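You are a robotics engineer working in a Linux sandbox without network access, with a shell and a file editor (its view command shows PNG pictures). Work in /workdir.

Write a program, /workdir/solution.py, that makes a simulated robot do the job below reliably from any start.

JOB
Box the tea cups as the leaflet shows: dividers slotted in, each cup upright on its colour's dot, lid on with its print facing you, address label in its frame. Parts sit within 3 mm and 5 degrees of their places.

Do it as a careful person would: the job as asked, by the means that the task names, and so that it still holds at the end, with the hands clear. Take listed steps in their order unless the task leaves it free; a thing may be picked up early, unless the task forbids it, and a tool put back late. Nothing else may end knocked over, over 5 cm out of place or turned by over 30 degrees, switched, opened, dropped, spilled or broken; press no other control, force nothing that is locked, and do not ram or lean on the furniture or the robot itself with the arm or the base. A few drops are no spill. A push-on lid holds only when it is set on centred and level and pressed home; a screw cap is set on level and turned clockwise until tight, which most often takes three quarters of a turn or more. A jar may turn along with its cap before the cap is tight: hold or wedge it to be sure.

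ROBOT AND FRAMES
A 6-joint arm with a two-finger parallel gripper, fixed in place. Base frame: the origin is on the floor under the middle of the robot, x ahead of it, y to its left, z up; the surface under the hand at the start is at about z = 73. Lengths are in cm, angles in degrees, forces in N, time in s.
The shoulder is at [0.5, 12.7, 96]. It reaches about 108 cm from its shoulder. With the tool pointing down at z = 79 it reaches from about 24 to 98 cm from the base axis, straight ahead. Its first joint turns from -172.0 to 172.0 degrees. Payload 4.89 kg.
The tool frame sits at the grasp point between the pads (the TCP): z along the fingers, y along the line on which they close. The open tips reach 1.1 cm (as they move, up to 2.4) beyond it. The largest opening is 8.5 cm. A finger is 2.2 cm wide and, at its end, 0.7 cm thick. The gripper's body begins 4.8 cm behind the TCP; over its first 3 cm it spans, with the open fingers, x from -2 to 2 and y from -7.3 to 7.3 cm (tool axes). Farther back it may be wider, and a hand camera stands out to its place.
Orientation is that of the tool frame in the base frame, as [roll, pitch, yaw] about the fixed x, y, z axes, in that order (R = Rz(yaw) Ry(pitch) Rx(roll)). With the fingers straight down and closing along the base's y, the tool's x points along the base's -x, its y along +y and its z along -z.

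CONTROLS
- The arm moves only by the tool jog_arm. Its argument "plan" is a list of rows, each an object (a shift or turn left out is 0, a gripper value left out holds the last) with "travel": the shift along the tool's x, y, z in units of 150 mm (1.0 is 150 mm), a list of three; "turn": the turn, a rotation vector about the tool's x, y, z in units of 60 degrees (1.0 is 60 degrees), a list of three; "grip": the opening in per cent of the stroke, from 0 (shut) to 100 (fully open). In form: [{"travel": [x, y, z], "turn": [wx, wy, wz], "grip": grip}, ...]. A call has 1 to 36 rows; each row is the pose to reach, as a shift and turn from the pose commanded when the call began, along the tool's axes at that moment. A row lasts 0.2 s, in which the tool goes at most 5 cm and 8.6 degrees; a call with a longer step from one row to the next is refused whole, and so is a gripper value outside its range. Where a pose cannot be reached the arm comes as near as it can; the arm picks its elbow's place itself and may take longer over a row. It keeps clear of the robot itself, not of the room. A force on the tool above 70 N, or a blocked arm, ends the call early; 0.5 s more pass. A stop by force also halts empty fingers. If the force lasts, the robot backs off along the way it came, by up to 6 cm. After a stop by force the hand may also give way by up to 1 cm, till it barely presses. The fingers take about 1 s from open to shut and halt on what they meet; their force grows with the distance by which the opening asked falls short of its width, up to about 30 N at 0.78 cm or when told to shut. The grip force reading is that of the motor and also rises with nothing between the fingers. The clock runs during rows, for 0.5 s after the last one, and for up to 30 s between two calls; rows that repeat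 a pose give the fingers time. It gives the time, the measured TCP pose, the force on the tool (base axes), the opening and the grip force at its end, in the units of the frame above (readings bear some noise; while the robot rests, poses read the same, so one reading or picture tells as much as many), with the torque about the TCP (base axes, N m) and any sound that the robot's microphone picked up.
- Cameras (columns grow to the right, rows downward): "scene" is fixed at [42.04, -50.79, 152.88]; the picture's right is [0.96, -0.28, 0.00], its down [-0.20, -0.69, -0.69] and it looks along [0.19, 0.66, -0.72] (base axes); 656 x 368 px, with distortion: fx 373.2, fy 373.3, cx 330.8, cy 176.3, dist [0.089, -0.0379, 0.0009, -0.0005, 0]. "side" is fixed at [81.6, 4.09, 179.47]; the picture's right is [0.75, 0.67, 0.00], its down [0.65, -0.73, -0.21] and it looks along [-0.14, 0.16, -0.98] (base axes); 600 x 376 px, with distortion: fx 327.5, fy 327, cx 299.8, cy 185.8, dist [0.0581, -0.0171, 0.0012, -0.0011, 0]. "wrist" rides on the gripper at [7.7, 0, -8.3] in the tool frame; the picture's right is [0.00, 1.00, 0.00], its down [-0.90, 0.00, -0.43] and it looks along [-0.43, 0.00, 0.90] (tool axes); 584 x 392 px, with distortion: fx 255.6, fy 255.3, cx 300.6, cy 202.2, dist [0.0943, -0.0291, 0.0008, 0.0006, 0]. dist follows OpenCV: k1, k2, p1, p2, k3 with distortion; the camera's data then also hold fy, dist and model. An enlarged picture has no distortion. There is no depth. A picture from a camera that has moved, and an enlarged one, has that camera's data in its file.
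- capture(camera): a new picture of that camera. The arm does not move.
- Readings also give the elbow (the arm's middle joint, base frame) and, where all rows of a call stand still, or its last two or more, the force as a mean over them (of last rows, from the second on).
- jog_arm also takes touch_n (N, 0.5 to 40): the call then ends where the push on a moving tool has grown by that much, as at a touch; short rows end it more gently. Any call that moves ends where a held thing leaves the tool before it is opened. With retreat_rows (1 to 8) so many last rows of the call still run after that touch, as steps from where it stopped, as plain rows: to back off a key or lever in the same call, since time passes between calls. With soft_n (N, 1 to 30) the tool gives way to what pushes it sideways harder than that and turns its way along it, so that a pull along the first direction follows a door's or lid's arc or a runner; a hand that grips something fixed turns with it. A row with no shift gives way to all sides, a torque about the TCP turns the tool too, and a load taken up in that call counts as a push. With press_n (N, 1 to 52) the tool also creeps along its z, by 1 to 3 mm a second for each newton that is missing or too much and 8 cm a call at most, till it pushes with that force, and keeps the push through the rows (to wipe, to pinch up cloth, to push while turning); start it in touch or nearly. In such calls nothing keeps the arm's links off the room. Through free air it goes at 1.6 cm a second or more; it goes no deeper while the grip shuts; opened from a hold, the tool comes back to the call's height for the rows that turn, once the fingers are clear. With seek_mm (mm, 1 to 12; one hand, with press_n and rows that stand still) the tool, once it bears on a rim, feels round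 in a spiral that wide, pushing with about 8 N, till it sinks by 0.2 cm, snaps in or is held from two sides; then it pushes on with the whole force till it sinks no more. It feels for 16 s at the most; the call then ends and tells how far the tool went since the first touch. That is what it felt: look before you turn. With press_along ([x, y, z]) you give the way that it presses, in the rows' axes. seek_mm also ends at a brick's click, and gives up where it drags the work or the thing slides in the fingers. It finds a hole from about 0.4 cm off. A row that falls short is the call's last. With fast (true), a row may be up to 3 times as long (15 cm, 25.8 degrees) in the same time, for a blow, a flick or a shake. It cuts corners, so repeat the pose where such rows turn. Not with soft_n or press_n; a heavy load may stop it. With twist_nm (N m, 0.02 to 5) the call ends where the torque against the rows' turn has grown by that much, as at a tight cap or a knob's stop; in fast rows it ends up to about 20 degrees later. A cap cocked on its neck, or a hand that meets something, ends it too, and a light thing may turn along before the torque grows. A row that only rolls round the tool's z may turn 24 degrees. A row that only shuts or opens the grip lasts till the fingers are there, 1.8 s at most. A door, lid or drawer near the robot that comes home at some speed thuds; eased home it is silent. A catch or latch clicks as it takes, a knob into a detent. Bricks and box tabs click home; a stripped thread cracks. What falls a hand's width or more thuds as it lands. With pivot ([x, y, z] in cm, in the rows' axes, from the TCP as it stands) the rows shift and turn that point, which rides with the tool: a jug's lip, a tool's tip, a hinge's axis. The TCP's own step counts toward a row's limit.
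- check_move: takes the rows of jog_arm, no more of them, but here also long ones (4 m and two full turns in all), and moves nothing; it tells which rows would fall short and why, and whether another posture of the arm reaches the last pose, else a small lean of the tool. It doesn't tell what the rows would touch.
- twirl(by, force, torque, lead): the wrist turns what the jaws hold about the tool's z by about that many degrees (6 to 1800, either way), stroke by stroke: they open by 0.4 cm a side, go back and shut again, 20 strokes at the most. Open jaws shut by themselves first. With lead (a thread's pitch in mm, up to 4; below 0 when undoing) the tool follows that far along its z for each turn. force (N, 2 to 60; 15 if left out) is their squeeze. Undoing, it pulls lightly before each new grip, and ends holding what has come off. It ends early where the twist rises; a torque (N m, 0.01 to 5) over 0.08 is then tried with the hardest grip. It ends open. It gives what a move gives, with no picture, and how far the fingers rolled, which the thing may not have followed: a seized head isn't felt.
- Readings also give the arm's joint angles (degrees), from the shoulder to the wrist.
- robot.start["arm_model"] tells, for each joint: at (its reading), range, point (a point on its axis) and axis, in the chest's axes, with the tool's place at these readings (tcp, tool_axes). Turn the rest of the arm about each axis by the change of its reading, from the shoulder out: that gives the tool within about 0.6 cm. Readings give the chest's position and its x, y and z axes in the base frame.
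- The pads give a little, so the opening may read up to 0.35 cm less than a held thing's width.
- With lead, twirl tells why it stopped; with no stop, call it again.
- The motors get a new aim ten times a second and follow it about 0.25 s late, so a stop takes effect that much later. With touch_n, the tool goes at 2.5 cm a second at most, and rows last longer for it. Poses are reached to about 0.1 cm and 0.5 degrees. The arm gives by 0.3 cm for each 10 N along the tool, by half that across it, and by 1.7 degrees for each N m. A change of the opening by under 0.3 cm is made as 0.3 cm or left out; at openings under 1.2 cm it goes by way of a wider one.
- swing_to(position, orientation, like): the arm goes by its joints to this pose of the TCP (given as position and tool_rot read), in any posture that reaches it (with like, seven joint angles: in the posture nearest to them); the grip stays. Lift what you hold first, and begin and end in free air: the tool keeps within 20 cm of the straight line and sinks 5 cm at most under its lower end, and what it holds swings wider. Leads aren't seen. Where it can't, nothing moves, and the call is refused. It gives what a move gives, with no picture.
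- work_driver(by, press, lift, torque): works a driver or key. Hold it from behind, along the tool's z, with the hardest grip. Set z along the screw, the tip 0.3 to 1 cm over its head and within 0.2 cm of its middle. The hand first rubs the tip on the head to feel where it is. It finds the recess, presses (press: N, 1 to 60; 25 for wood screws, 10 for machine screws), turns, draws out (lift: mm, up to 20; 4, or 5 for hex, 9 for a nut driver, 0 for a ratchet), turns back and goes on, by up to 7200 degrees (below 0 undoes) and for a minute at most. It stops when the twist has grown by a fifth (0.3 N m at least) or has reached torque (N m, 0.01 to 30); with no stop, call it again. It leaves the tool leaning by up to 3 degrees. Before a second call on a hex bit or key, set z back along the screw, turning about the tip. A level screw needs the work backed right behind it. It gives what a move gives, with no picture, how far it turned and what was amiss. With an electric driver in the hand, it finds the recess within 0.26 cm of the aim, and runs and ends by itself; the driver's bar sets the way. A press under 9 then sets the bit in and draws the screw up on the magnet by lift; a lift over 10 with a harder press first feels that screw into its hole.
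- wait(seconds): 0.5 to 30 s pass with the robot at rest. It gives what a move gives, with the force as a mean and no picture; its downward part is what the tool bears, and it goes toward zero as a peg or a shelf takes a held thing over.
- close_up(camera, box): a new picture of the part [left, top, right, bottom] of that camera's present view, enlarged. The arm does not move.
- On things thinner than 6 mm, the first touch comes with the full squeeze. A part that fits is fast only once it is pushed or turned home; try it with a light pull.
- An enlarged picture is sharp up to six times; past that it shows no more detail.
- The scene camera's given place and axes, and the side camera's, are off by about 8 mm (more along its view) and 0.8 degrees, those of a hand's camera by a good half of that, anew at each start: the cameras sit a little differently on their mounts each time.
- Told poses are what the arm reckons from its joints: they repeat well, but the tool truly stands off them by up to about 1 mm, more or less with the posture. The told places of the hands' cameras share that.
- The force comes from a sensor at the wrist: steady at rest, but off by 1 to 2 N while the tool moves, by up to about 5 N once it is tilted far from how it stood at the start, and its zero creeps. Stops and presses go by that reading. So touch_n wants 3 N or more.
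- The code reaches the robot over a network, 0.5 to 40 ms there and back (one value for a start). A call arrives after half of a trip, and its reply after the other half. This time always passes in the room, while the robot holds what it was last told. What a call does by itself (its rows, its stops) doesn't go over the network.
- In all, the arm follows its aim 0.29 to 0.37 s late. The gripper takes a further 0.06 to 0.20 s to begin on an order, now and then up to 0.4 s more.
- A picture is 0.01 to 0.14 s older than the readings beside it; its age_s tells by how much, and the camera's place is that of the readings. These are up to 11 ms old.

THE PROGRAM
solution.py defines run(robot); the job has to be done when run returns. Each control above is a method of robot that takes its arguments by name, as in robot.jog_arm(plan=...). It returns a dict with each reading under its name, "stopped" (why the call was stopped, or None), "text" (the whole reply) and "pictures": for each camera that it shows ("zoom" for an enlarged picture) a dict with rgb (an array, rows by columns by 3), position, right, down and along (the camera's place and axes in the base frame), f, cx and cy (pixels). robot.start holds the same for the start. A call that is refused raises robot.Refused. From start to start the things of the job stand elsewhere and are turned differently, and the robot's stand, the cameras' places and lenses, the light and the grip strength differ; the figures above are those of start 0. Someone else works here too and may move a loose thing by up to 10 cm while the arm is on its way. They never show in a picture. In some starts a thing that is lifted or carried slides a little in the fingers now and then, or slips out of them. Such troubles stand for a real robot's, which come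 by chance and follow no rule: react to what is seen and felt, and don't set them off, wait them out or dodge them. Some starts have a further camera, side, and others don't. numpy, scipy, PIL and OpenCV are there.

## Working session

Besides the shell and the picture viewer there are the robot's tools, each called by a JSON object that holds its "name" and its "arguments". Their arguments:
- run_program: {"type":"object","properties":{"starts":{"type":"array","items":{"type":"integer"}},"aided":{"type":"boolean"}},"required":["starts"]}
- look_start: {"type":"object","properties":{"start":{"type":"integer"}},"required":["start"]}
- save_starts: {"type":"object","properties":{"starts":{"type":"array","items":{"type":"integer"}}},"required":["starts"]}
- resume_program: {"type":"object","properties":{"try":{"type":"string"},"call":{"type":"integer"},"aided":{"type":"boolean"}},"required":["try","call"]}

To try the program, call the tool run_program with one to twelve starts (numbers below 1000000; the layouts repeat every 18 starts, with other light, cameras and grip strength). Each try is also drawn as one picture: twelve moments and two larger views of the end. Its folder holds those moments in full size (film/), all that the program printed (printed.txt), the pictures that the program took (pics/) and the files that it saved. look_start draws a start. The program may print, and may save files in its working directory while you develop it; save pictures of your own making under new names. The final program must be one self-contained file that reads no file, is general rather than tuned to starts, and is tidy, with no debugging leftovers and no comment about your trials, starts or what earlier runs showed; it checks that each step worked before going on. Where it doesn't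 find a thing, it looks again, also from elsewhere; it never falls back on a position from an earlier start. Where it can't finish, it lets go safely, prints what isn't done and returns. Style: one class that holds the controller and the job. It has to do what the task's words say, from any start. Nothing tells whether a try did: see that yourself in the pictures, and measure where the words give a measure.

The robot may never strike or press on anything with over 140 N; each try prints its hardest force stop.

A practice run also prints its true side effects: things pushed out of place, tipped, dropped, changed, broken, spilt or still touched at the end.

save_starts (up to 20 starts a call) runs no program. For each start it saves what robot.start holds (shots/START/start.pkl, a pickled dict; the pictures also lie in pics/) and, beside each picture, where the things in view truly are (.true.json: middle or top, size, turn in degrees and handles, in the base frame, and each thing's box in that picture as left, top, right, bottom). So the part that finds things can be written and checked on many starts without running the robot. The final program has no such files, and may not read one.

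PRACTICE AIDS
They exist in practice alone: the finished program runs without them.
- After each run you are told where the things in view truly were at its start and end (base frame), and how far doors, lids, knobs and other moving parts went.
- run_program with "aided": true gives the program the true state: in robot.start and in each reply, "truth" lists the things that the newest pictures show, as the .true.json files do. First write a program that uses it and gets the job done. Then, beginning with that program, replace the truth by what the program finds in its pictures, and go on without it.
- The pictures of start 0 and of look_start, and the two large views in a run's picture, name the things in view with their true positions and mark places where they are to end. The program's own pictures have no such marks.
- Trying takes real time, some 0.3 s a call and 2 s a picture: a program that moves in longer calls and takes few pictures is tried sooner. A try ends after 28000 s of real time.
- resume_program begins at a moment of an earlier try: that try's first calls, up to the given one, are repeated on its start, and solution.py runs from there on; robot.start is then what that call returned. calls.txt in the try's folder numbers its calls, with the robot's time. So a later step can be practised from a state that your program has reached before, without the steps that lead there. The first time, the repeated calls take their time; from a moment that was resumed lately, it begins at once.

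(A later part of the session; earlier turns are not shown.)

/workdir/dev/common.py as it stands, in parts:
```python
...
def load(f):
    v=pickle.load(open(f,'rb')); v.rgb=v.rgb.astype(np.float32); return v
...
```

```bash
cd /workdir && sed -n 1,330p src/30_job.py
```

```text
    # ---------------------------------------------------------------- the table

    def on_table(self, point):
        """A place given along the box's axes from its middle, with its height over the table."""
        return self.in_box(point) - Z * FLOOR

    def beyond_box(self, points):
        local = (np.asarray(points) - self.box) @ self.box_axes
        return outside(local[..., 0], local[..., 1], BOX_HALF)

    def survey(self, wide=False):
        """Look over the table round the box and note where the parts are."""
        xs, ys = ((-22, -3, 16), np.linspace(-40, 40, 5)) if wide else ((-14, 10), np.linspace(-30, 30, 4))
        views = [self.look_at(self.on_table([x, y, 5]), 44 if wide else 38, 0, 8, 8)
                 for row, x in enumerate(xs) for y in ys[::(-1) ** row]]
        half = np.array([40, 56] if wide else [31, 46])
        self.cups = self.upright_cups(views, self.on_table([-2, 0, 0]), half)
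        self.dividers = self.standing_dividers(views)
        self.lid = self.lid_in(views, self.on_table([-2, 0, 0]), half + 4)
        self.labels = [label for label in find_labels(views, self.on_table([-4, 0, LABEL_HEIGHT]), half - 2)[:3]
                       if label.score > 0.8]
        if self.leaflet is None:
            leaflet = find_leaflet(views, self.on_table([17, 0, 0.5]), (11, 50))
            self.leaflet = leaflet if leaflet.score > 0.4 else None
        self.note_fallen_cups(views, self.on_table([-2, 0, 0]), half)

    def note_fixtures(self):
        """The racks under the dividers, and the stretch of table that the box and the cups show to be there."""
        self.racks = list(self.dividers)
        places = np.array([self.box] + [thing.place for thing in self.cups + self.dividers])
        local = (places - self.box) @ self.box_axes
        self.ground = local.min(0) + 2, local.max(0) - 2

    def clearance(self, points, but=None):
        """For each point, about how far it is from the nearest thing on the table."""
        blocks = [(self.on_table([0, 0, WALL]), self.box_yaw, BOX_HALF + 0.8)]
        blocks += [(at_height(rack.place, self.table + RACK_HEIGHT), rack.yaw, (0.2 * rack.length + 2, 1.2))
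                   for rack in self.racks]
        if self.lid:
            blocks += [(self.lid.place, self.lid.yaw, LID_HALF),
                       (self.lid.place + Z * HANDLE_HEIGHT, self.lid.yaw, HANDLE_HALF)]
        blocks += [(label.place, label.yaw, LABEL_HALF + 1) for label in self.labels[:1]]
        gaps = []
        for top, yaw, half in blocks:
            local = (points - top) @ turn(Z, yaw)
            gaps.append(np.maximum(outside(local[..., 0], local[..., 1], half), local[..., 2]))
        for cup in self.cups:
            if cup is not but:
                offset = points - cup_middle(cup)
                gaps.append(outside(offset @ cup.axis, np.linalg.norm(np.cross(offset, cup.axis), axis=-1),
                                    (CUP_HEIGHT / 2, CUP_RADIUS)))
        if self.leaflet:
            beside = np.abs((points - self.leaflet.place) @ turn(Z, self.leaflet.yaw) @ Y) - LEAFLET_WIDTH / 2
            gaps.append(np.maximum(beside, self.over_leaflet(points)) - 0.4)
        return np.min(gaps, axis=0)

    def room(self, place, axes, opening, but=None):
        """The least gap round the hand and wrist on the way straight down to a pose."""
        rises = np.arange(0, 10, 3)[:, None, None] * Z
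        hand, joints = place + hand_points(opening) @ axes.T, self.posture(place, axes).joints
        return min(min(self.clearance(points + rises, but).min(), points[:, 2].min() - self.table) - radius
                   for points, radius in ((hand, 0.0), (joints, 6.5)))

    def room_to_work(self, place, axes, opening, but=None):
        """The same gap, if the arm reaches the pose and can lift from it."""
        reached = self.reaches(place, axes) and self.reaches(place + Z * 4.5, axes, 0.1)
        return self.room(place, axes, opening, but) if reached else -np.inf

    # ---------------------------------------------------------------- the dividers

    def standing_dividers(self, views):
        """The dividers that stand beside the box; the long one's rack is not taken for a short one."""
        def candidates(length, least):
            return [divider for divider in find_dividers(views, self.on_table([-4, 0, RACK_TOP]), (26, 42), length)
                    if divider.score > least and self.beyond_box(divider.place) > 0]

        found = candidates(LONG, 0.55)[:1]
        long_racks = [rack for rack in found + self.racks if rack.length == LONG]
        for divider in candidates(SHORT, 0.45):
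            if (all(flat(divider.place - rack.place) > LONG / 2 for rack in long_racks)
                    and all(flat(divider.place - other.place) > 2 for other in found)):
                found.append(divider)
        return found

    def slot_divider(self, length, top, yaw):
        """Fetch a divider and slide it into the grooves; its top edge is to end at top, along the yaw."""
        divider = next((divider for divider in self.dividers if divider.length == length), None)
        if divider is None:
            raise Trouble("no divider was found")
        self.dividers = [other for other in self.dividers if other is not divider]
        grip = np.array([0.0 if length == LONG else 2.2, 0.0, 1.7 - tip_reach(DIVIDER_THICKNESS)])
        sides = [side for side in wrap(divider.yaw + np.array([0, 180]))
                 if abs(self.posture(divider.place, facing(side)).roll) < ROLL_LIMIT - 8]
        divider.yaw = max(sides, key=lambda side: self.posture(divider.place + facing(side) @ grip, facing(side)).spare
                          - 0.01 * abs(side - yaw))
        divider = measure_divider(self.look_at(divider.place, 13 + 0.44 * length, divider.yaw, 8, -3), divider)
        if divider is None:
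            raise Trouble("a divider is not where it was seen")
        axes = facing(divider.yaw)
        place = divider.place + axes @ grip
        self.travel(place + Z * 3, axes, 12, 1.8)
        self.grip(place, DIVIDER_THICKNESS, "a divider")
        axes = facing(yaw)
        place = top + axes @ grip
        self.travel(place + Z * (DIVIDER_HEIGHT + 1.5), axes, 13.5)
        if length == LONG:
            enough, step, wall = 0.9, 0.3, self.box_axes @ X * (0.35 - BOX_HALF[0])
        else:
            enough, step = DIVIDER_HEIGHT / 2 + 0.05, 0.15
            wall = at_height(self.in_box(Y * (0.35 - BOX_HALF[1])) - top, 0)
        self.slide_in(place, axes, enough, step, partial(self.level_divider, place + Z * DIVIDER_HEIGHT, axes, wall))
        self.release()

    def level_divider(self, over, axes, wall, left):
        """A divider that did not stop at the rim's height has tilted in the fingers: press it level on a wall."""
        if abs(left - DIVIDER_HEIGHT + 0.2) > 0.3:
            self.travel(over + wall + Z * 3.2, axes, over[2] + 3.2 - self.table)
            self.lower(over + wall - Z * 0.6, 10, 0.2)
            self.travel(over + Z, axes, over[2] + 1 - self.table)

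    def divider_is_home(self, length, top, yaw):
        """Push on both halves of the divider and feel whether its top edge is level with the walls."""
        return all(-0.35 < self.push_down(top + turn(Z, yaw) @ X * side * 0.28 * length, 8) < 0.1 for side in (1, -1))

    # ---------------------------------------------------------------- the cups

    def upright_cups(self, views, centre, half):
        """The cups that stand on the table round the centre, and in the box."""
        cups = [cup for cup in find_cups(views, at_height(centre, self.table + CUP_HEIGHT), half)
                if self.beyond_box(cup.place) > 0]
        if self.beyond_box(centre) < np.min(half):
            cups += [cup for cup in find_cups(views, self.in_box(Z * CUP_HEIGHT), BOX_HALF + 3)
                     if self.beyond_box(cup.place) < 0 and cup.share > 0.5]
        return cups

    def note_fallen_cups(self, views, centre, half):
        """While cups are missing from the list, add those that lie on their sides on the table or on the box."""
        for rise, half in ((0, half), (WALL, BOX_HALF + 4), (FLOOR + CUP_HEIGHT, BOX_HALF + 4)):
            if len(self.cups) < len(CELLS):
                for place, yaw in find_fallen_cups(views, centre + Z * (rise + CUP_RADIUS), half):
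                    if len(self.cups) < len(CELLS) and self.clearance(place - Z * 0.5) > 1.2:
                        self.cups += filter(None, [fit_fallen_cup(views, place, yaw)])

    def measure_fallen_cup(self, cup):
        """The lying cup, seen closely from three sides."""
        middle = cup_middle(cup)
        views = [self.look_at(middle, 24, yaw, 10, 10) for yaw in (-50, 0, 50)]
        self.cups = [other for other in self.cups if other is not cup]
        seen = fit_fallen_cup(views, middle, heading(cup.axis))
        if not seen or seen.colour != cup.colour:
            raise Trouble(f"a fallen {cup.colour} cup is not where it was seen")
        self.cups.append(seen)
        return seen

    def cup_near(self, place, distance):
        return min((cup for cup in self.cups if flat(cup.place - place) < distance), default=None,
                   key=lambda cup: flat(cup.place - place))

    def note_cups(self, view, near):
        """Bring the list of cups up to date with a picture; returns the cup that stands near a place, if any."""
        found = [cup for cup in self.upright_cups([view], near, 13)
                 if flat(cup.place - near) < 2.4 or not self.cup_near(cup.place, 2.4)]
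        self.cups = found + [cup for cup in self.cups if flat(cup.place - near) > 2.4]
        return self.cup_near(near, 2.4)

    @staticmethod
    def cup_grip(cup, axes):
        """Where the TCP goes to take the cup."""
        depth = 0.9 + 1.1 * np.linalg.norm(np.cross(axes[:, 2], cup.axis))
        return cup.place - cup.axis * depth - axes[:, 2] * (tip_reach(2 * CUP_RADIUS) - 1.0)

    def cup_play(self, cup):
        """How much wider than the cup the jaws are to stand round it."""
        return 0.75 if self.beyond_box(cup.place) < 0 else 1.8

    def plan_cup_grip(self, cup):
        """The tool axes, as nearly along the cup as may be, that reach it with room round the hand."""
        def cost(axes):
            slant = angle_between(-axes[:, 2], cup.axis)
            return (slant > 2) + slant / 45 + 4 * abs(axes[2, 1]) + abs(abs(heading(-axes[:, 0])) - 45) / 400

        if upright(cup):
            yaws, leans = np.arange(-175, 180, 5), (0, 12, -12, 24, -24)
        else:
            yaws, leans = heading(cup.axis) + np.array([0, 180]), range(-24, 25, 4)
        best = (-2.0, None)
        for axes in sorted((facing(*angles) for angles in product(yaws, range(-65, 66, 5), leans)), key=cost):
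            if 7.5 - cost(axes) < best[0]:
                break
            room = self.room_to_work(self.cup_grip(cup, axes), axes, 2 * CUP_RADIUS + self.cup_play(cup), cup)
            best = max(best, (12 * min(room, 0.5) + min(room, 1.5) - cost(axes), axes), key=lambda pair: pair[0])
        if best[1] is None:
            raise Trouble(f"there is no room to take a {cup.colour} cup")
        return best[1]

    def take_cup(self, cup):
        """Grip the cup, with fresh looks at it on the way. Returns the cup as it sits between the pads."""
        standing, colour = upright(cup), cup.colour
        if not standing:
            cup = self.measure_fallen_cup(cup)
        axes = self.plan_cup_grip(cup)
        for rise, height in ((9, 15), (4.5, 0)):
            self.travel(self.cup_grip(cup, axes) + Z * rise, axes, height, 2 * CUP_RADIUS + self.cup_play(cup))
            if standing:
                cup = self.note_cups(self.look(), cup.place)
            if cup is None or cup.colour != colour:
                raise Trouble(f"a {colour} cup is not where it was seen")
        place = self.cup_grip(cup, axes)
        self.move(place + Z * 3.5)
        self.grip(place, 2 * CUP_RADIUS - 0.1, f"a {colour} cup", round(3 * abs(axes[2, 1]), 1))
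        self.cups = [other for other in self.cups if other is not cup]
        squared = rotation_onto(cup.axis, cup.axis - axes[:, 1] * (axes[:, 1] @ cup.axis))
        pinch = axes[:, 2] * (tip_reach(2 * CUP_RADIUS) - 1.0)
        rim = self.aim + pinch + squared @ (cup.place - place - pinch)
        return SimpleNamespace(place=rim, axis=squared @ cup.axis, colour=colour)

    def put_cup(self, cup, rim, rotation):
        """Carry the held cup over, turned by the rotation, and set it down with its rim's middle at this place."""
        place, axes = rim + rotation @ (self.aim - cup.place), rotation @ self.aim_axes
        cup = SimpleNamespace(place=rim, axis=rotation @ cup.axis, colour=cup.colour)
        height = FLOOR + 2 * CUP_HEIGHT + 1.6 + place[2] - rim[2]
        self.travel(at_height(place, self.table + height), axes, height)
        if self.lower(place - Z * 0.3, step=0.5) > 1.6:
            raise Trouble(f"a {cup.colour} cup did not go down")
        self.release(self.cup_play(cup))
        self.cups.append(cup)

    def free_spots(self, near):
        """Places on clear table where the upright hand reaches, the best first."""
        low, high = self.ground
        spots = self.on_table(level_grid(at_height((low + high) / 2, 0), (high - low)[:2] / 2, 1.5).reshape(-1, 3))
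        gaps = self.clearance(spots + Z * 1.5) - CUP_RADIUS
        order = np.argsort(flat(spots - near) / 30 - np.minimum(gaps, 3.5))
        return [spots[k] for k in order if gaps[k] > 1 and self.reaches(spots[k] + Z * 7, facing(), 3)]

    def set_cup_aside(self, cup):
        """Stand the held cup on clear table; if the hand is too slanted for that, lay it down, mouth to the robot."""
        spots = self.free_spots(cup.place)[:120:3]
        for righting, middle, yaws in (
                (rotation_onto(cup.axis, Z), CUP_HEIGHT / 2, (0, 30, -30, 60, -60, 90, -90, 135, -135, 180)),
                (turn(Z, 180 - heading(cup.axis)), CUP_RADIUS, (0, 25, -25, 50, -50))):
            best = (0.3, None, None)
            for spot, yaw in product(spots, yaws):
                rotation = turn(Z, yaw) @ righting
                rim = spot + Z * middle + rotation @ cup.axis * CUP_HEIGHT / 2
                room = self.room_to_work(rim + rotation @ (self.aim - cup.place), rotation @ self.aim_axes, STROKE - 2)
                best = max(best, (min(room, 1.5) - abs(yaw) / 500, rim, rotation), key=lambda entry: entry[0])
                if best[0] > 1.2:
                    break
            if best[1] is not None:
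                self.put_cup(cup, *best[1:])
                return
        raise Trouble(f"there is no room to set a {cup.colour} cup down")

    def loose_cup(self, colour):
        """The cup of this colour to pack next."""
        packed = [self.cup_near(self.in_box(cell), 2) for cell, dot in zip(CELLS, self.dot_colours) if dot == colour]
        cups = [cup for cup in self.cups if cup.colour == colour and all(cup is not other for other in packed)]
        if not cups:
            raise Trouble(f"no {colour} cup was found")
        return min(cups, key=lambda cup: (not upright(cup), flat(cup.place - self.arm.shoulder)))

    def pack_cup(self, cell):
        """Bring a cup to the cell; one that the upright hand can't take is first set down where it can."""
        colour, rim = self.dot_colours[cell], self.in_box(CELLS[cell] + Z * CUP_HEIGHT)
        for _ in range(5):
            on_box = next((cup for cup in self.cups if not upright(cup) and self.beyond_box(cup_middle(cup)) < 1), None)
            cup = self.take_cup(on_box or self.cup_near(rim, 2) or self.loose_cup(colour))
            if cup.colour == colour and cup.axis[2] > 0.99 and self.aim_axes[2, 2] < -0.999:
                yaw = heading(-self.aim_axes[:, 0]) - self.box_yaw
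                self.put_cup(cup, rim, turn(Z, np.copysign(45, yaw) - yaw))
                return
            self.set_cup_aside(cup)

    def cup_is_home(self, cell):
        """Look whether a cup of the dot's colour stands upright on it."""
        rim = self.in_box(CELLS[cell] + Z * CUP_HEIGHT)
        if np.linalg.norm(self.aim - rim - Z * 5) > 1.5:
            self.travel(rim + Z * 5, facing(self.box_yaw), 16)
        self.set_jaws(STROKE)
        cup = self.note_cups(self.look(), rim)
        return bool(cup) and cup.colour == self.dot_colours[cell] and flat(cup.place - rim) < 0.22

    # ---------------------------------------------------------------- the lid

    def lid_in(self, views, centre, half):
        """The lid, lying on the table or on something."""
        tops = [at_height(centre, self.table + LID_HEIGHT + rise) for rise in (0, 1.2, 3, 5, 7.5)]
        lid = max((find_lid(views, top, half) for top in tops), key=lambda lid: lid.score)
        lid.axes = turn(Z, lid.yaw)
        return lid if lid.score > 1.0 else None

    def measure_lid(self, near):
        """Look closely at the lid whose top is near this place."""
        views = [self.look_at(near, 26, 0, 12, 8)]
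        self.lid = self.lid_in(views, near, 24)
        if self.lid:
            frame = self.lid.place + self.lid.axes @ X * FRAME_AT
            views += [self.look_at(frame + Y * y, 19, 0, 18, 4) for y in (-6, 6)]
            self.lid = fit_lid(views, self.lid, (1.2, 0.6, 0.3, 0.15))
        return self.lid

    def take_lid(self):
        """Grip the lid by its handle. Returns the way from the middle of its top to the TCP."""
        lid = self.lid and self.measure_lid(self.lid.place)
        if not lid:
            raise Trouble("the lid was not found")
        hold = Z * (HANDLE_HEIGHT + tip_reach(2 * HANDLE_HALF[1]) - 2.0)
        self.travel(lid.place + lid.axes @ (hold + Z * 4), lid.axes @ facing(180), lid.place[2] - self.table + 9, 4.5)
        lid = fit_lid([self.look()], lid, (0.6, 0.3, 0.15))
        if not lid:
            raise Trouble("the lid is not where it was seen")
        self.grip(lid.place + lid.axes @ hold, 2 * HANDLE_HALF[1], "the lid")
        return hold

    def close_lid(self):
        """Fetch the lid, look how it hangs in the fingers and lower it over the cups onto its seat."""
        hold = self.take_lid()
        seat, seat_axes = self.on_table([0, 0, LID_SEAT + LID_HEIGHT]), turn(Z, self.box_yaw - 90)
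        place, axes = seat + hold, seat_axes @ facing(180)
        self.travel(place + Z * 8.2, axes, max(place[2] + 8.2, self.aim[2] + 3) - self.table)
        at, turned = self.pose()
        lid = SimpleNamespace(place=at - hold, axes=turned @ facing(180).T)
        lid = fit_lid([self.look()], lid, (1.2, 0.6, 0.3, 0.15))
        if not lid:
            raise Trouble("the lid has shifted in the fingers")
        axes = axes @ turn(Y, -turn_vector(turned.T @ lid.axes @ facing(180))[1])
        place = seat + axes @ turned.T @ (at - lid.place)
        self.home_in(place + Z * 8, axes)
```

```bash
cd /workdir && sed -n '331,$p' src/30_job.py; cat dev/hooks.py dev/util.py dev/log.py dev/full.py dev/t_shows.py
```

```text
        if self.lower(place + Z * (WALL - LID_SEAT + 1.0)) > 0.3:
            raise Trouble("the lid does not pass the cups")
        self.feel_in(place)
        self.lower(self.aim - Z * 1.5, 15, 0.3)
        self.release(3)
        self.lid = SimpleNamespace(place=seat, axes=seat_axes, yaw=self.box_yaw - 90)

    def lid_is_home(self):
        """Look whether the lid sits on the box the right way round, and push both its ends home."""
        seat = self.on_table([0, 0, LID_SEAT + LID_HEIGHT])
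        lid = self.measure_lid(seat)
        if not lid or flat(lid.place - seat) > 0.5 or abs(wrap(lid.yaw - self.box_yaw + 90)) > 3:
            return False
        heights = [self.push_down(seat + self.box_axes @ Y * y, 12) for y in (FRAME_AT, -FRAME_AT)]
        return max(np.abs(heights)) < 0.25

    # ---------------------------------------------------------------- the label

    def holds_label(self):
        return 0.01 < self.reading["opening"] < 0.3

    def see_label(self, near, distance, yaw, pitch, thirds):
        """A picture of the place from this side, and the label in it, if the outline of these thirds is clear."""
        view = self.look_at(near, distance, yaw, pitch, 4)
        fits = (fit_label(view, guess, thirds) for guess in find_labels([view], near, 12)[:3])
        return view, next(filter(None, fits), None)

    def measure_label(self):
        """Look closely at the label on its block, from one side after another till its outline is clear."""
        for guess, side in product(self.labels, ((0, 20), (0, 0), (60, 15), (-60, 15))):
            _, label = self.see_label(guess.place, 17, *side, (-1, 0))
            if label:
                return label
        raise Trouble("the label was not found")

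    def take_label(self):
        """Pinch the end of the label that stands out over its block; the hand follows that end as it turns up."""
        label = self.measure_label()
        axes = pinching(label.yaw, 45)
        fold = label.place - turn(Z, label.yaw) @ X * LABEL_THIRD / 2

        def place(opening):
            return fold - axes[:, 2] * (tip_reach(opening) + np.sqrt(LABEL_THIRD ** 2 - opening ** 2 / 4) - LABEL_PINCH)

        self.travel(place(3.5) - axes[:, 2] * 3.5, axes, 20, 5.0)
        self.move(place(3.5), step=0.7)
        for opening in (3.5, 3.0, 2.4, 1.6):
            self.move(place(opening), opening=opening)
        self.move(place(0))
        self.set_jaws(0)
        self.move(self.aim + Z * 5)

    def frame(self):
        """The label's place on the closed box."""
        middle = self.on_table([0, -FRAME_AT, LID_SEAT + LID_HEIGHT])
        return SimpleNamespace(place=middle, yaw=self.box_yaw - 90)

    def label_miss(self, view, label):
        """How far the label lies off the frame in a picture, along it and across, and its turn; None for no label."""
        frame = fit_level([view], rectangle(FRAME_HALF), self.frame(), (0.5, 0.25, 0.12), gold_line)
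        frame = frame if frame.share > 0.4 else self.frame()
        return label and ((label.place - frame.place) @ turn(Z, frame.yaw), wrap(label.yaw - frame.yaw))

    def laid_label_miss(self):
        """The same for the label under the hand, judged by its far third."""
        view = self.look()
        return self.label_miss(view, fit_label(view, self.frame(), (1,), 1.0))

    def lay_label(self, goal):
        """Let the label down into the frame, far end first, and again till it lies right; then stand the hand up."""
        for tries_left in range(7, -1, -1):
            if not self.holds_label():
                raise Trouble("the label is not in the fingers")
            self.go(label_path(goal, LETTING_DOWN))
            miss = self.laid_label_miss()
            if not tries_left or within(miss, 0.13, 1.5):
                break
            self.go(label_path(goal, LETTING_DOWN[::-1]))
            if miss:
                (beyond, beside, _), turned = miss
                goal.pinch = np.clip(goal.pinch - beyond, 0.2, LABEL_THIRD - 0.1)
                goal.place = goal.place - turn(Z, goal.yaw) @ Y * 0.8 * beside
                goal.yaw -= 0.7 * turned
        self.go(label_path(goal, STANDING_UP))

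    def pin_label(self):
        """Set the label's fold down on the lid, loosen the jaws and slide the front fingertip down onto the label."""
        self.lower(self.aim - Z, 4, 0.1)
        self.follow([(self.aim - Z * 0.15, self.aim_axes)] * 3, LABEL_PLAY, free=False)
        self.lower(self.aim - Z * 2.4, 8, 0.2)

    def peel_label(self, goal):
        """Pinch the near third that stands between the fingers again, and lift the label off the lid."""
        goal.pinch = LABEL_PINCH
        self.move(label_path(goal, [(0, 0, STANDING_UP[-1, 2])])[0][0], step=0.2)
        self.set_jaws(0)
        self.go(label_path(goal, np.vstack([LETTING_DOWN, STANDING_UP])[::-1]))

    def leave_label(self):
        """Open the jaws bit by bit with the front fingertip resting on the label, till the near third sinks flat."""
        def fingertip(opening):
            return self.aim_axes @ [0, -opening / 2, tip_reach(opening)]

        rest = self.aim + fingertip(LABEL_PLAY) - Z * 0.08
        for opening in np.arange(LABEL_PLAY, 3.1, 0.4):
            self.follow([(rest - fingertip(opening), self.aim_axes)] * 3, opening, free=False)
        self.move(self.aim + Z * 1.5, step=0.3)
        self.move(self.aim + Z * 4)

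    def stick_label(self):
        """Lay the held label in its frame and press it on with the front fingertip; again if it shifts under that."""
        goal = self.frame()
        goal.pinch = LABEL_PINCH - 0.1
        place, axes = label_path(goal, LETTING_DOWN)[0]
        self.travel(place + Z * 0.6, axes, 22)
        for tries_left in range(5, -1, -1):
            self.lay_label(goal)
            self.pin_label()
            if not tries_left or within(self.laid_label_miss(), 0.18, 2.5):
                break
            self.peel_label(goal)
        self.leave_label()

    def label_lies_right(self):
        return within(self.label_miss(*self.see_label(self.frame().place, 16, 0, 20, (-1, 0, 1))), 0.3, 5)

    def label_is_home(self):
        """Look whether the label lies in its frame, press it on all over and look again."""
        if not self.label_lies_right():
            return False
        for third in (-1, 0, 1):
            for side in (-1, 1):
                self.push_down(self.frame().place + self.box_axes @ [1.2 * side, third * LABEL_THIRD, 0], 10)
        return self.label_lies_right()

    # ---------------------------------------------------------------- the job

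    def steps(self):
        """The leaflet's steps, each a list of parts with how the part is put in and how that is checked."""
        def part(name, put, check, *arguments, tries=TRIES):
            return SimpleNamespace(name=name, put=partial(put, *arguments), check=partial(check, *arguments),
                                   tries=tries)

        def divider(name, length, y, yaw):
            top = self.on_table([0, y, FLOOR + DIVIDER_HEIGHT])
            return part(name, self.slot_divider, self.divider_is_home, length, top, self.box_yaw + yaw)

        cups = [part(f"cup {cell + 1} ({colour})", self.pack_cup, self.cup_is_home, cell)
                for cell, colour in enumerate(self.dot_colours)]
        return [[divider("the long divider", LONG, 0, 90)],
                [divider(f"short divider {k + 1}", SHORT, y, 0) for k, y in enumerate(NOTCHES)],
                cups[:5], cups[5:],
                [part("the lid", self.close_lid, self.lid_is_home)],
                [part("taking the label", self.take_label, self.holds_label)],
                [part("sticking the label on", self.stick_label, self.label_is_home, tries=1)]]

    def complete(self, parts):
        """Put in the parts of one step and strike them off. One that fails its check gets another turn at the end."""
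        while parts:
            part = parts[0]
            trouble = Trouble(f"{part.name} did not come out right")
            try:
                part.put()
            except Trouble as raised:
                trouble = raised
                self.stand_clear()
            with suppress(Trouble):
                if part.check():
                    parts.pop(0)
                    continue
            part.tries -= 1
            if not part.tries:
                raise trouble
            parts.append(parts.pop(0))
            self.survey(wide=part.tries % 2 == 1)

    def work(self):
        """Do the whole job, or say what is left of it; the hand ends empty and clear either way."""
        steps = []
        try:
            self.find_box()
            self.survey()
            self.note_fixtures()
            steps = self.steps()
            for parts in steps:
                self.complete(parts)
            print("Done: the cups are boxed, the lid is on and the label is in its frame.")
        except (Trouble, self.robot.Refused) as trouble:
            left = ", ".join(part.name for parts in steps for part in parts)
            print(f"Stopped: {trouble}. Not done: {left or 'the dividers, the cups, the lid, the label'}.")
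        with suppress(self.robot.Refused):
            self.stand_clear()


def run(robot):
    CupBoxer(robot).work()
for _k in ('slot_divider','pack_cup','close_lid','take_label','stick_label'):
    if hasattr(CupBoxer,_k): _wrap(_k,True)
for _k in ('find_box','survey','take_cup','put_cup','plan_cup_grip','set_cup_aside','lower','measure_lid','peel_label','stand_clear','note_cups','push_down','divider_is_home','cup_is_home','lid_is_home','label_is_home','slide_in','feel_in','level_divider','measure_label','measure_fallen_cup','label_miss','lay_label','leave_label'):
    if hasattr(CupBoxer,_k): _wrap(_k)
for _k in ('measure_divider','fit_level','fit_lid','fit_fallen_cup','fit_label'):
    if _k in globals(): _wrapf(_k)

import pickle, os
def say(j,tag=''):
    r=j.reading
    print(tag,'t',r['t'],r['position'],r['tool_rot'],'F',r.get('mean force',r['ft_force']),'M',r['moment'],'o',r['opening'],r['finger_force'],r['stopped'],r.get('sound',''))
def keep(j,name='state.pkl'):
    pickle.dump(dict((k,v) for k,v in vars(j).items() if k not in('robot',)),open(name,'wb'))
def restore(robot,path):
    j=CupBoxer(robot); st=pickle.load(open(path,'rb')); st.pop('reading',None); a,b=st.pop('aim'),st.pop('aim_axes'); j.__dict__.update(st)
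    if np.linalg.norm(a-j.aim)<0.2: j.aim,j.aim_axes=a,b
    return j
def snap(j,name,cam='wrist'):
    p=j.robot.capture(camera=cam)['pictures'][cam]; cv2.imwrite(name+'.png',p['rgb'][...,::-1]); v=make_view(p,j.mount if cam=='wrist' else np.zeros(6)); pickle.dump(v,open(name+'.pkl','wb')); return v
def zoom(j,name,view,P,half,cam='wrist'):
    u,v=project(view,P); h=half/((P-view.place)@view.axes[:,2])*view.focal[0]; H,W=view.rgb.shape[:2]
    box=[int(max(0,u-h)),int(max(0,v-h*H/W)),int(min(W,u+h)),int(min(H,v+h*H/W))]
    p=j.robot.close_up(camera=cam,box=box)['pictures']['zoom']; cv2.imwrite(name+'.png',p['rgb'][...,::-1]); v=make_view(p,j.mount if cam=='wrist' else np.zeros(6)); pickle.dump(v,open(name+'.pkl','wb')); return v
def szoom(j,name,P,half,cam='scene'):
    return zoom(j,name,make_view(j.robot.start['pictures'][cam]) if 'pictures' in j.robot.start and cam in j.robot.start['pictures'] else make_view(j.robot.capture(camera=cam)['pictures'][cam]),np.array(P,float),half,cam)
def slant(az,elev,flip=False):
    az,e=np.radians([az,elev]); z=np.array([np.cos(az)*np.cos(e),np.sin(az)*np.cos(e),-np.sin(e)])
    y=np.array([np.cos(az)*np.sin(e),np.sin(az)*np.sin(e),np.cos(e)])*(-1 if flip else 1)
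    return np.array([np.cross(y,z),y,z]).T
class Eye:
    def __init__(s,j):
        s.j=j; s.sv=make_view(j.robot.capture(camera='scene')['pictures']['scene']); s.w=j.look()
    def wview(s):
        p,R=s.j.pose(); v=SimpleNamespace(**vars(s.w)); c,t=np.cos(np.radians(25.4)),np.sin(np.radians(25.4))
        v.place=p+R@CAMERA_AT; v.axes=R@np.array([[0,1,0],[-c,0,-t],[-t,0,c]]).T; return v
    def __call__(s,n,P,hw=6,hs=7,scene=True):
        P=np.array(P,float); say(s.j,n); zoom(s.j,n+'w',s.wview(),P,hw)
        if scene: zoom(s.j,n+'s',s.sv,P,hs,'scene')
def pick_case(robot,cases):
    def tm(c): return [float(l.split()[1]) for l in open('/workdir/runs/%s/calls.txt'%c[0]) if l.startswith('%d '%c[1])][0]
    run_,n=min(cases,key=lambda c:abs(tm(c)-robot.start['t']))
    return restore(_Counting(robot,n),'/workdir/runs/%s/state%d.pkl'%(run_,n))


# ---- debug harness
import pickle, sys, traceback
_n=[0]; _log=open('log.txt','w')
def _f(x):
    if isinstance(x,np.ndarray): return str(np.round(x,2).tolist()) if x.size<=4 else ('R%s'%np.round(Rotation.from_matrix(x).as_euler('xyz',degrees=True)).tolist() if x.shape==(3,3) else 'arr')
    if isinstance(x,(float,np.floating)): return '%.2f'%x
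    if isinstance(x,SimpleNamespace): return 'view' if hasattr(x,'rgb') else '{'+' '.join(k+'='+_f(v) for k,v in vars(x).items())+'}'
    if isinstance(x,(list,tuple)): return '['+' '.join(map(_f,x))+']'
    if callable(x): return 'fn'
    return str(x)
def L(*a): print(*a,file=_log,flush=True)
class _Counting:
    def __init__(s,r,n0=0): s.r=r; s.start=r.start; s.Refused=r.Refused; s.n=n0
    def __getattr__(s,k):
        f=getattr(s.r,k)
        def g(**kw):
            out=f(**kw); s.n+=1
            if k=='jog_arm':
                L('    #%d'%s.n,'t',out['t'],len(kw['plan']),{a:b for a,b in kw.items() if a!='plan'} or '',out['position'],out['tool_rot'],'F',out.get('mean force',out['ft_force']),'M',out['moment'],'o',out['opening'],out['finger_force'],(out['stopped'] or '')[:110],*[l for l in out['text'].split('\n') if any(w in l for w in ('sound','heard','short','thud','click'))])
            return out
        return g
def _wrap(name,save=False):
    f=getattr(CupBoxer,name)
    def g(s,*a,**k):
        L('>',name,*map(_f,a),'#%d'%s.robot.n)
        if save: pickle.dump({k:v for k,v in vars(s).items() if k not in ('robot','views')},open('state%d.pkl'%s.robot.n,'wb'))
        try: out=f(s,*a,**k)
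        except Trouble as e:
            L('!!',name,e)
            if not getattr(e,'told',0): print('!!',name,'#%d'%s.robot.n,str(e)[:150]); e.told=1
            raise
        if name.endswith('is_home') and not out: print('!! not home',name,'#%d'%s.robot.n)
        if out is not None and name not in('survey',): L('<',name,_f(out))
        if name=='survey': [L('   <',_f(x)) for x in s.cups+s.dividers+[s.lid,*s.labels,s.leaflet]]
        if name=='find_box': L('<',_f(s.box),_f(s.box_yaw),s.mount.round(2),s.balance.round(2),s.dot_colours)
        return out
    setattr(CupBoxer,name,g)
def _wrapf(name):
    f=globals()[name]
    def g(*a,**k):
        out=f(*a,**k); L('  =',name,_f(out)); return out
    globals()[name]=g
_look=CupBoxer.look
def look(s,*a,**k):
    v=_look(s,*a,**k); who=sys._getframe(1); 
    while who.f_code.co_name in ('look_at','see_label','<listcomp>','g'): who=who.f_back
    who=who.f_code.co_name; L('  look',who,'#%d'%s.robot.n)
    if who not in ('calibrate','find_box'):
        w=SimpleNamespace(**vars(v)); w.rgb=np.clip(v.rgb,0,255).astype(np.uint8); w.tool=s.pose(); n='v%03d_%s'%(s.robot.n,who)
        pickle.dump(w,open(n+'.pkl','wb'))
    return v
CupBoxer.look=look
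exec(open('/workdir/dev/hooks.py').read())
_run=run
def run(robot): _run(_Counting(robot))
import sys,glob,pickle,re,cv2,numpy as np
sys.path.insert(0,'/workdir/dev')
import main as M
from types import SimpleNamespace as NS
old=M.shows
def new(view,points):
    local=(np.asarray(points,float)-view.place)@view.axes
    across,down=(local[...,k]/np.maximum(local[...,2],1e-3) for k in (0,1))
    between,beside=np.abs(across)<view.opening/24, (np.abs(across)>view.opening/10+0.16)&(down<0.27)
    return M.in_picture(view,points)&((down<0.08+0.006*view.opening)|between|beside)
ims=[]
for d in sorted(glob.glob('/workdir/runs/07[23]_*')):
    st=sorted(glob.glob(d+'/state*.pkl'),key=lambda f:int(re.findall(r'state(\d+)',f)[0]))[-1]
    c=M.CupBoxer.__new__(M.CupBoxer); vars(c).update(pickle.load(open(st,'rb')))
    out=[]
    fs=sorted(glob.glob(d+'/v*laid*.pkl'))
    for f in fs:
        v=pickle.load(open(f,'rb')); v.rgb=np.float32(v.rgb); r=[]
        for s in (old,new):
            M.shows=s; m=c.label_miss(v,M.fit_label(v,c.frame(),(1,),1.0))
            r.append('None' if not m else '%.2f %.2f %.1f'%(m[0][0],m[0][1],m[1]))
        if v.opening>0.5: out.append('pin '+' > '.join(r))
        elif len(sys.argv)>1 or 'None' in r: out.append('lay '+' > '.join(r))
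        if f in fs[-2:] and d[-2:] in('74','88','91'):
            ys,xs=np.mgrid[:392,:584]; n=cv2.undistortPoints(np.stack([xs,ys],-1).reshape(-1,1,2).astype(float),np.array([[v.focal[0],0,v.middle[0]],[0,v.focal[1],v.middle[1]],[0,0,1]]),v.dist)[:,0]
            P=v.place+np.c_[n,np.ones(len(n))]@v.axes.T*10
            im=v.rgb[...,::-1].copy(); im[~new(v,P).reshape(392,584)]+=(0,60,0); ims.append(np.clip(im,0,255).astype(np.uint8)[130:,110:480])
    fs=sorted(glob.glob(d+'/v*label_lies*.pkl'))
    fin=[l[13:].strip() for l in open(d+'/log.txt') if l.startswith('< label_miss')][-1:]
    print(d[-2:],' | '.join(out[-6:]),'END',*fin)
cv2.imwrite('/workdir/v/m.png',np.vstack([np.hstack(ims[0::2]),np.hstack(ims[1::2])]))
```

```bash
cd /workdir && ls runs/074_start215 | head -80; for s in 215 216 217; do echo == $s; cat runs/074_start$s/printed.txt; done; grep -n "!!\|^> plan_cup\|^< plan_cup\|measure_fallen" runs/074_start216/log.txt | head -60
```

```text
calls.txt
film
film.png
log.txt
pics
printed.txt
solution.py
state104.pkl
state122.pkl
state136.pkl
state150.pkl
state164.pkl
state178.pkl
state207.pkl
state250.pkl
state276.pkl
state316.pkl
state36.pkl
state52.pkl
state69.pkl
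state86.pkl
v022_survey.pkl
v024_survey.pkl
v026_survey.pkl
v028_survey.pkl
v030_survey.pkl
v032_survey.pkl
v034_survey.pkl
v036_survey.pkl
v038_slot_divider.pkl
v054_slot_divider.pkl
v071_slot_divider.pkl
v088_slot_divider.pkl
v106_slot_divider.pkl
v124_take_cup.pkl
v126_take_cup.pkl
v136_cup_is_home.pkl
v138_take_cup.pkl
v140_take_cup.pkl
v150_cup_is_home.pkl
v152_take_cup.pkl
v154_take_cup.pkl
v164_cup_is_home.pkl
v166_take_cup.pkl
v168_take_cup.pkl
v178_cup_is_home.pkl
v180_take_cup.pkl
v182_take_cup.pkl
v191_cup_is_home.pkl
v193_survey.pkl
v195_survey.pkl
v197_survey.pkl
v199_survey.pkl
v201_survey.pkl
v203_survey.pkl
v205_survey.pkl
v207_survey.pkl
v209_take_cup.pkl
v211_take_cup.pkl
v220_cup_is_home.pkl
v222_survey.pkl
v224_survey.pkl
v226_survey.pkl
v228_survey.pkl
v230_survey.pkl
v232_survey.pkl
v234_survey.pkl
v236_survey.pkl
v238_survey.pkl
v240_survey.pkl
v242_survey.pkl
v244_survey.pkl
v246_survey.pkl
v248_survey.pkl
v250_survey.pkl
v252_measure_fallen_cup.pkl
v254_measure_fallen_cup.pkl
v256_measure_fallen_cup.pkl
v260_cup_is_home.pkl
v262_survey.pkl
== 215
!! put_cup #187 a yellow cup slipped out of the fingers
!! not home cup_is_home #191
!! put_cup #216 a yellow cup slipped out of the fingers
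!! not home cup_is_home #220
!! plan_cup_grip #256 there is no room to take a yellow cup
!! not home cup_is_home #260
!! plan_cup_grip #282 there is no room to take a yellow cup
!! not home cup_is_home #286
!! plan_cup_grip #322 there is no room to take a yellow cup
!! not home cup_is_home #326
Stopped: there is no room to take a yellow cup. Not done: cup 5 (yellow), cup 6 (white), cup 7 (red), cup 8 (yellow), cup 9 (green), cup 10 (blue), the lid, taking the label, sticking the label on.
== 216
!! slot_divider #88 a divider slipped out of the fingers
!! not home divider_is_home #91
!! put_cup #252 a white cup slipped out of the fingers
!! not home cup_is_home #256
!! put_cup #308 a green cup slipped out of the fingers
!! not home cup_is_home #312
!! take_cup #389 a move ended early: the arm fell short
!! not home cup_is_home #393
!! take_cup #430 a move ended early: the arm fell short
!! not home cup_is_home #434
!! take_cup #457 a move ended early: the arm fell short
!! not home cup_is_home #461
!! take_cup #498 a move ended early: the arm fell short
!! not home cup_is_home #502
Stopped: a move ended early: the arm fell short. Not done: cup 9 (green), the lid, taking the label, sticking the label on.
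== 217
!! put_cup #146 a blue cup slipped out of the fingers
!! not home cup_is_home #150
!! put_cup #175 a white cup slipped out of the fingers
!! not home cup_is_home #179
!! plan_cup_grip #267 there is no room to take a white cup
!! not home cup_is_home #271
!! plan_cup_grip #379 there is no room to take a white cup
!! not home cup_is_home #383
!! plan_cup_grip #419 there is no room to take a white cup
!! not home cup_is_home #423
!! plan_cup_grip #445 there is no room to take a white cup
!! not home cup_is_home #449
!! plan_cup_grip #485 there is no room to take a white cup
!! not home cup_is_home #489
Stopped: there is no room to take a white cup. Not done: cup 6 (white), the lid, taking the label, sticking the label on.
157:!! slot_divider a divider slipped out of the fingers
334:> plan_cup_grip {place=[62.65, 32.39, 79.11] axis=[0.0, 0.0, 1.0] colour=green share=0.98} #175
335:< plan_cup_grip R[180.0, 0.0, 135.0]
366:> plan_cup_grip {place=[61.62, 8.75, 79.11] axis=[0.0, 0.0, 1.0] colour=blue share=0.89} #189
367:< plan_cup_grip R[-180.0, 0.0, 155.0]
397:> plan_cup_grip {place=[67.72, 50.04, 79.11] axis=[0.0, 0.0, 1.0] colour=white share=0.98} #202
398:< plan_cup_grip R[180.0, 0.0, 135.0]
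429:> plan_cup_grip {place=[48.05, 27.56, 79.11] axis=[0.0, 0.0, 1.0] colour=red share=0.92} #216
430:< plan_cup_grip R[180.0, 0.0, 135.0]
461:> plan_cup_grip {place=[60.19, 24.55, 79.11] axis=[0.0, 0.0, 1.0] colour=yellow share=0.96} #230
462:< plan_cup_grip R[180.0, 0.0, 135.0]
492:> plan_cup_grip {place=[88.91, 45.74, 79.11] axis=[0.0, 0.0, 1.0] colour=white share=0.99} #243
493:< plan_cup_grip R[-180.0, 10.0, -135.0]
512:!! put_cup a white cup slipped out of the fingers
513:!! set_cup_aside a white cup slipped out of the fingers
514:!! pack_cup a white cup slipped out of the fingers
558:> plan_cup_grip {place=[54.4, 36.37, 79.11] axis=[0.0, 0.0, 1.0] colour=red share=0.94} #272
559:< plan_cup_grip R[180.0, 0.0, 135.0]
590:> plan_cup_grip {place=[70.98, 30.5, 79.11] axis=[0.0, 0.0, 1.0] colour=yellow share=0.94} #286
591:< plan_cup_grip R[180.0, 0.0, 120.0]
621:> plan_cup_grip {place=[80.85, 33.91, 79.11] axis=[0.0, 0.0, 1.0] colour=green share=0.96} #299
622:< plan_cup_grip R[180.0, 0.0, 135.0]
640:!! put_cup a green cup slipped out of the fingers
641:!! pack_cup a green cup slipped out of the fingers
686:> plan_cup_grip {place=[59.18, 45.82, 79.11] axis=[0.0, 0.0, 1.0] colour=blue share=0.98} #328
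687:< plan_cup_grip R[180.0, 0.0, 135.0]
718:> plan_cup_grip {place=[88.82, 45.73, 79.11] axis=[0.0, 0.0, 1.0] colour=white share=0.98} #342
719:< plan_cup_grip R[-180.0, 10.0, -135.0]
743:> plan_cup_grip {place=[84.99, 41.5, 79.11] axis=[0.0, -0.0, 1.0] colour=white} #353
744:< plan_cup_grip R[180.0, 0.0, 135.0]
775:> measure_fallen_cup {place=[69.7, 32.33, 74.69] axis=[-0.78, -0.63, -0.03] colour=green} #367
777:  look measure_fallen_cup #369
779:  look measure_fallen_cup #371
781:  look measure_fallen_cup #373
783:< measure_fallen_cup {place=[69.72, 32.28, 75.18] axis=[-0.77, -0.63, -0.01] colour=green}
784:> plan_cup_grip {place=[69.72, 32.28, 75.18] axis=[-0.77, -0.63, -0.01] colour=green} #373
785:< plan_cup_grip R[180.0, 10.0, -141.0]
803:> measure_fallen_cup {place=[67.99, 34.88, 75.0] axis=[-0.64, 0.77, -0.01] colour=green} #382
805:  look measure_fallen_cup #384
807:  look measure_fallen_cup #386
809:  look measure_fallen_cup #388
811:< measure_fallen_cup {place=[67.95, 34.94, 75.21] axis=[-0.65, 0.76, 0.01] colour=green}
812:> plan_cup_grip {place=[67.95, 34.94, 75.21] axis=[-0.65, 0.76, 0.01] colour=green} #388
813:< plan_cup_grip R[180.0, -65.0, -49.0]
815:!! take_cup a move ended early: the arm fell short
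816:!! pack_cup a move ended early: the arm fell short
874:> measure_fallen_cup {place=[68.03, 34.94, 74.76] axis=[-0.65, 0.76, -0.04] colour=green} #423
876:  look measure_fallen_cup #425
878:  look measure_fallen_cup #427
880:  look measure_fallen_cup #429
882:< measure_fallen_cup {place=[67.95, 34.96, 75.28] axis=[-0.64, 0.76, 0.01] colour=green}
883:> plan_cup_grip {place=[67.95, 34.96, 75.28] axis=[-0.64, 0.76, 0.01] colour=green} #429
884:< plan_cup_grip R[-180.0, -65.0, -50.0]
886:!! take_cup a move ended early: the arm fell short
887:!! pack_cup a move ended early: the arm fell short
931:> measure_fallen_cup {place=[68.04, 34.96, 74.87] axis=[-0.64, 0.77, -0.0] colour=green} #450
933:  look measure_fallen_cup #452
935:  look measure_fallen_cup #454
937:  look measure_fallen_cup #456
939:< measure_fallen_cup {place=[67.95, 34.94, 75.21] axis=[-0.65, 0.76, 0.0] colour=green}
```

```bash
cd /workdir && sed -n 784,815p runs/074_start216/log.txt | cut -c1-420; ls runs/074_start215/film runs/074_start216/film; python3 - <<'E'
import cv2,glob,numpy as np
ims=[]
for s in (215,216,217):
    fs=sorted(glob.glob(f'runs/074_start{s}/v*measure_fallen*.pkl'))[-3:]
    import pickle,sys
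    sys.path.insert(0,'dev')
    ims.append(np.hstack([pickle.load(open(f,'rb')).rgb[...,::-1] for f in fs]))
cv2.imwrite('v/m.png',np.vstack(ims))
E
```

```text
> plan_cup_grip {place=[69.72, 32.28, 75.18] axis=[-0.77, -0.63, -0.01] colour=green} #373
< plan_cup_grip R[180.0, 10.0, -141.0]
    #374 t 817.7 5  [71.15, 33.38, 85.37] [-179.7, 9.9, -140.7] F [0.9, -0.3, 1.0] M [0.03, 0.14, 0.03] o 6.01 0.0 
    #375 t 819.0 3  [71.14, 33.38, 80.86] [-179.8, 9.8, -140.7] F [0.4, -0.1, 1.0] M [0.0, 0.07, 0.02] o 6.01 0.2 
    #376 t 820.1 2  [71.11, 33.37, 79.86] [-179.7, 9.8, -140.7] F [0.6, -0.3, 1.1] M [0.03, 0.11, 0.04] o 6.01 0.0 
> lower [71.09, 33.41, 76.4] #376
    #377 t 822.2 7 {'touch_n': 5} [71.12, 33.36, 76.36] [-179.8, 9.8, -140.7] F [0.5, -0.2, 1.0] M [0.01, 0.08, 0.03] o 6.01 0.1 
< lower -0.04
    #378 t 824.1 3  [71.11, 33.36, 76.37] [180.0, 10.0, -140.7] F [0.72, -0.18, 1.2] M [0.02, 0.13, 0.03] o 4.2 37.1 
< take_cup {place=[69.72, 32.28, 75.18] axis=[-0.77, -0.63, -0.01] colour=green}
> set_cup_aside {place=[69.72, 32.28, 75.18] axis=[-0.77, -0.63, -0.01] colour=green} #378
> put_cup {place=[69.72, 32.28, 75.18] axis=[-0.77, -0.63, -0.01] colour=green} [67.99, 34.88, 75.0] R[0.0, 0.0, -89.0] #378
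    #379 t 831.7 33  [69.17, 33.52, 89.42] [-180.0, 10.0, 130.0] F [0.4, -0.1, -0.1] M [0.03, 0.06, 0.0] o 4.2 36.6 
> lower [69.13, 33.52, 75.92] #379
    #380 t 838.1 28 {'touch_n': 4} [69.15, 33.53, 76.4] [-180.0, 9.9, 130.0] F [0.0, 0.0, 0.5] M [0.02, -0.02, 0.02] o 4.2 36.9 stopped in row 28: the force on the tool changed by as much as was asked; the commanded pose now lies on the r
< lower 0.48
    #381 t 839.8 3  [69.15, 33.53, 76.4] [-180.0, 9.9, 130.0] F [0.1, 0.25, 0.39] M [0.0, 0.04, 0.02] o 6.07 0.1 
    #382 t 841.3 4  [69.16, 33.53, 80.87] [179.9, 9.9, 130.0] F [0.2, -0.1, -0.3] M [0.0, 0.02, 0.0] o 6.07 0.0 
> take_cup {place=[67.99, 34.88, 75.0] axis=[-0.64, 0.77, -0.01] colour=green} #382
> measure_fallen_cup {place=[67.99, 34.88, 75.0] axis=[-0.64, 0.77, -0.01] colour=green} #382
    #383 t 843.6 8  [72.54, 29.48, 89.38] [-179.9, -10.0, 129.8] F [0.9, 0.5, 0.7] M [-0.09, 0.1, 0.03] o 8.51 0.1 
  look measure_fallen_cup #384
    #385 t 846.4 10  [73.88, 32.43, 89.34] [179.9, -10.1, -179.7] F [0.3, 0.6, 0.7] M [-0.08, 0.01, 0.02] o 8.51 0.0 
  look measure_fallen_cup #386
    #387 t 849.1 10  [72.53, 35.52, 89.4] [179.9, -10.2, -130.1] F [0.1, 0.7, 0.1] M [-0.09, 0.01, 0.02] o 8.51 0.0 
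  look measure_fallen_cup #388
  = fit_fallen_cup {place=[67.95, 34.94, 75.21] axis=[-0.65, 0.76, 0.01] colour=green}
< measure_fallen_cup {place=[67.95, 34.94, 75.21] axis=[-0.65, 0.76, 0.01] colour=green}
> plan_cup_grip {place=[67.95, 34.94, 75.21] axis=[-0.65, 0.76, 0.01] colour=green} #388
< plan_cup_grip R[180.0, -65.0, -49.0]
    #389 t 852.8 15  [68.44, 34.84, 88.03] [-170.4, -59.6, -61.8] F [-0.5, -0.8, 0.3] M [0.11, 0.02, 0.15] o 6.05 0.0  out of reach, approached as far as the arm can: row 13 (row 13: the arm would meet the robot's body; short by 0.4 cm and 8.0 degrees)
!! take_cup a move ended early: the arm fell short
runs/074_start215/film:
00_0s.png
01_26s.png
02_73s.png
03_98s.png
04_136s.png
05_181s.png
06_215s.png
07_274s.png
08_351s.png
09_436s.png
10_594s.png
11_716s.png

runs/074_start216/film:
00_0s.png
01_39s.png
02_86s.png
03_131s.png
04_165s.png
05_250s.png
06_314s.png
07_446s.png
08_567s.png
09_807s.png
10_943s.png
11_1094s.png
```

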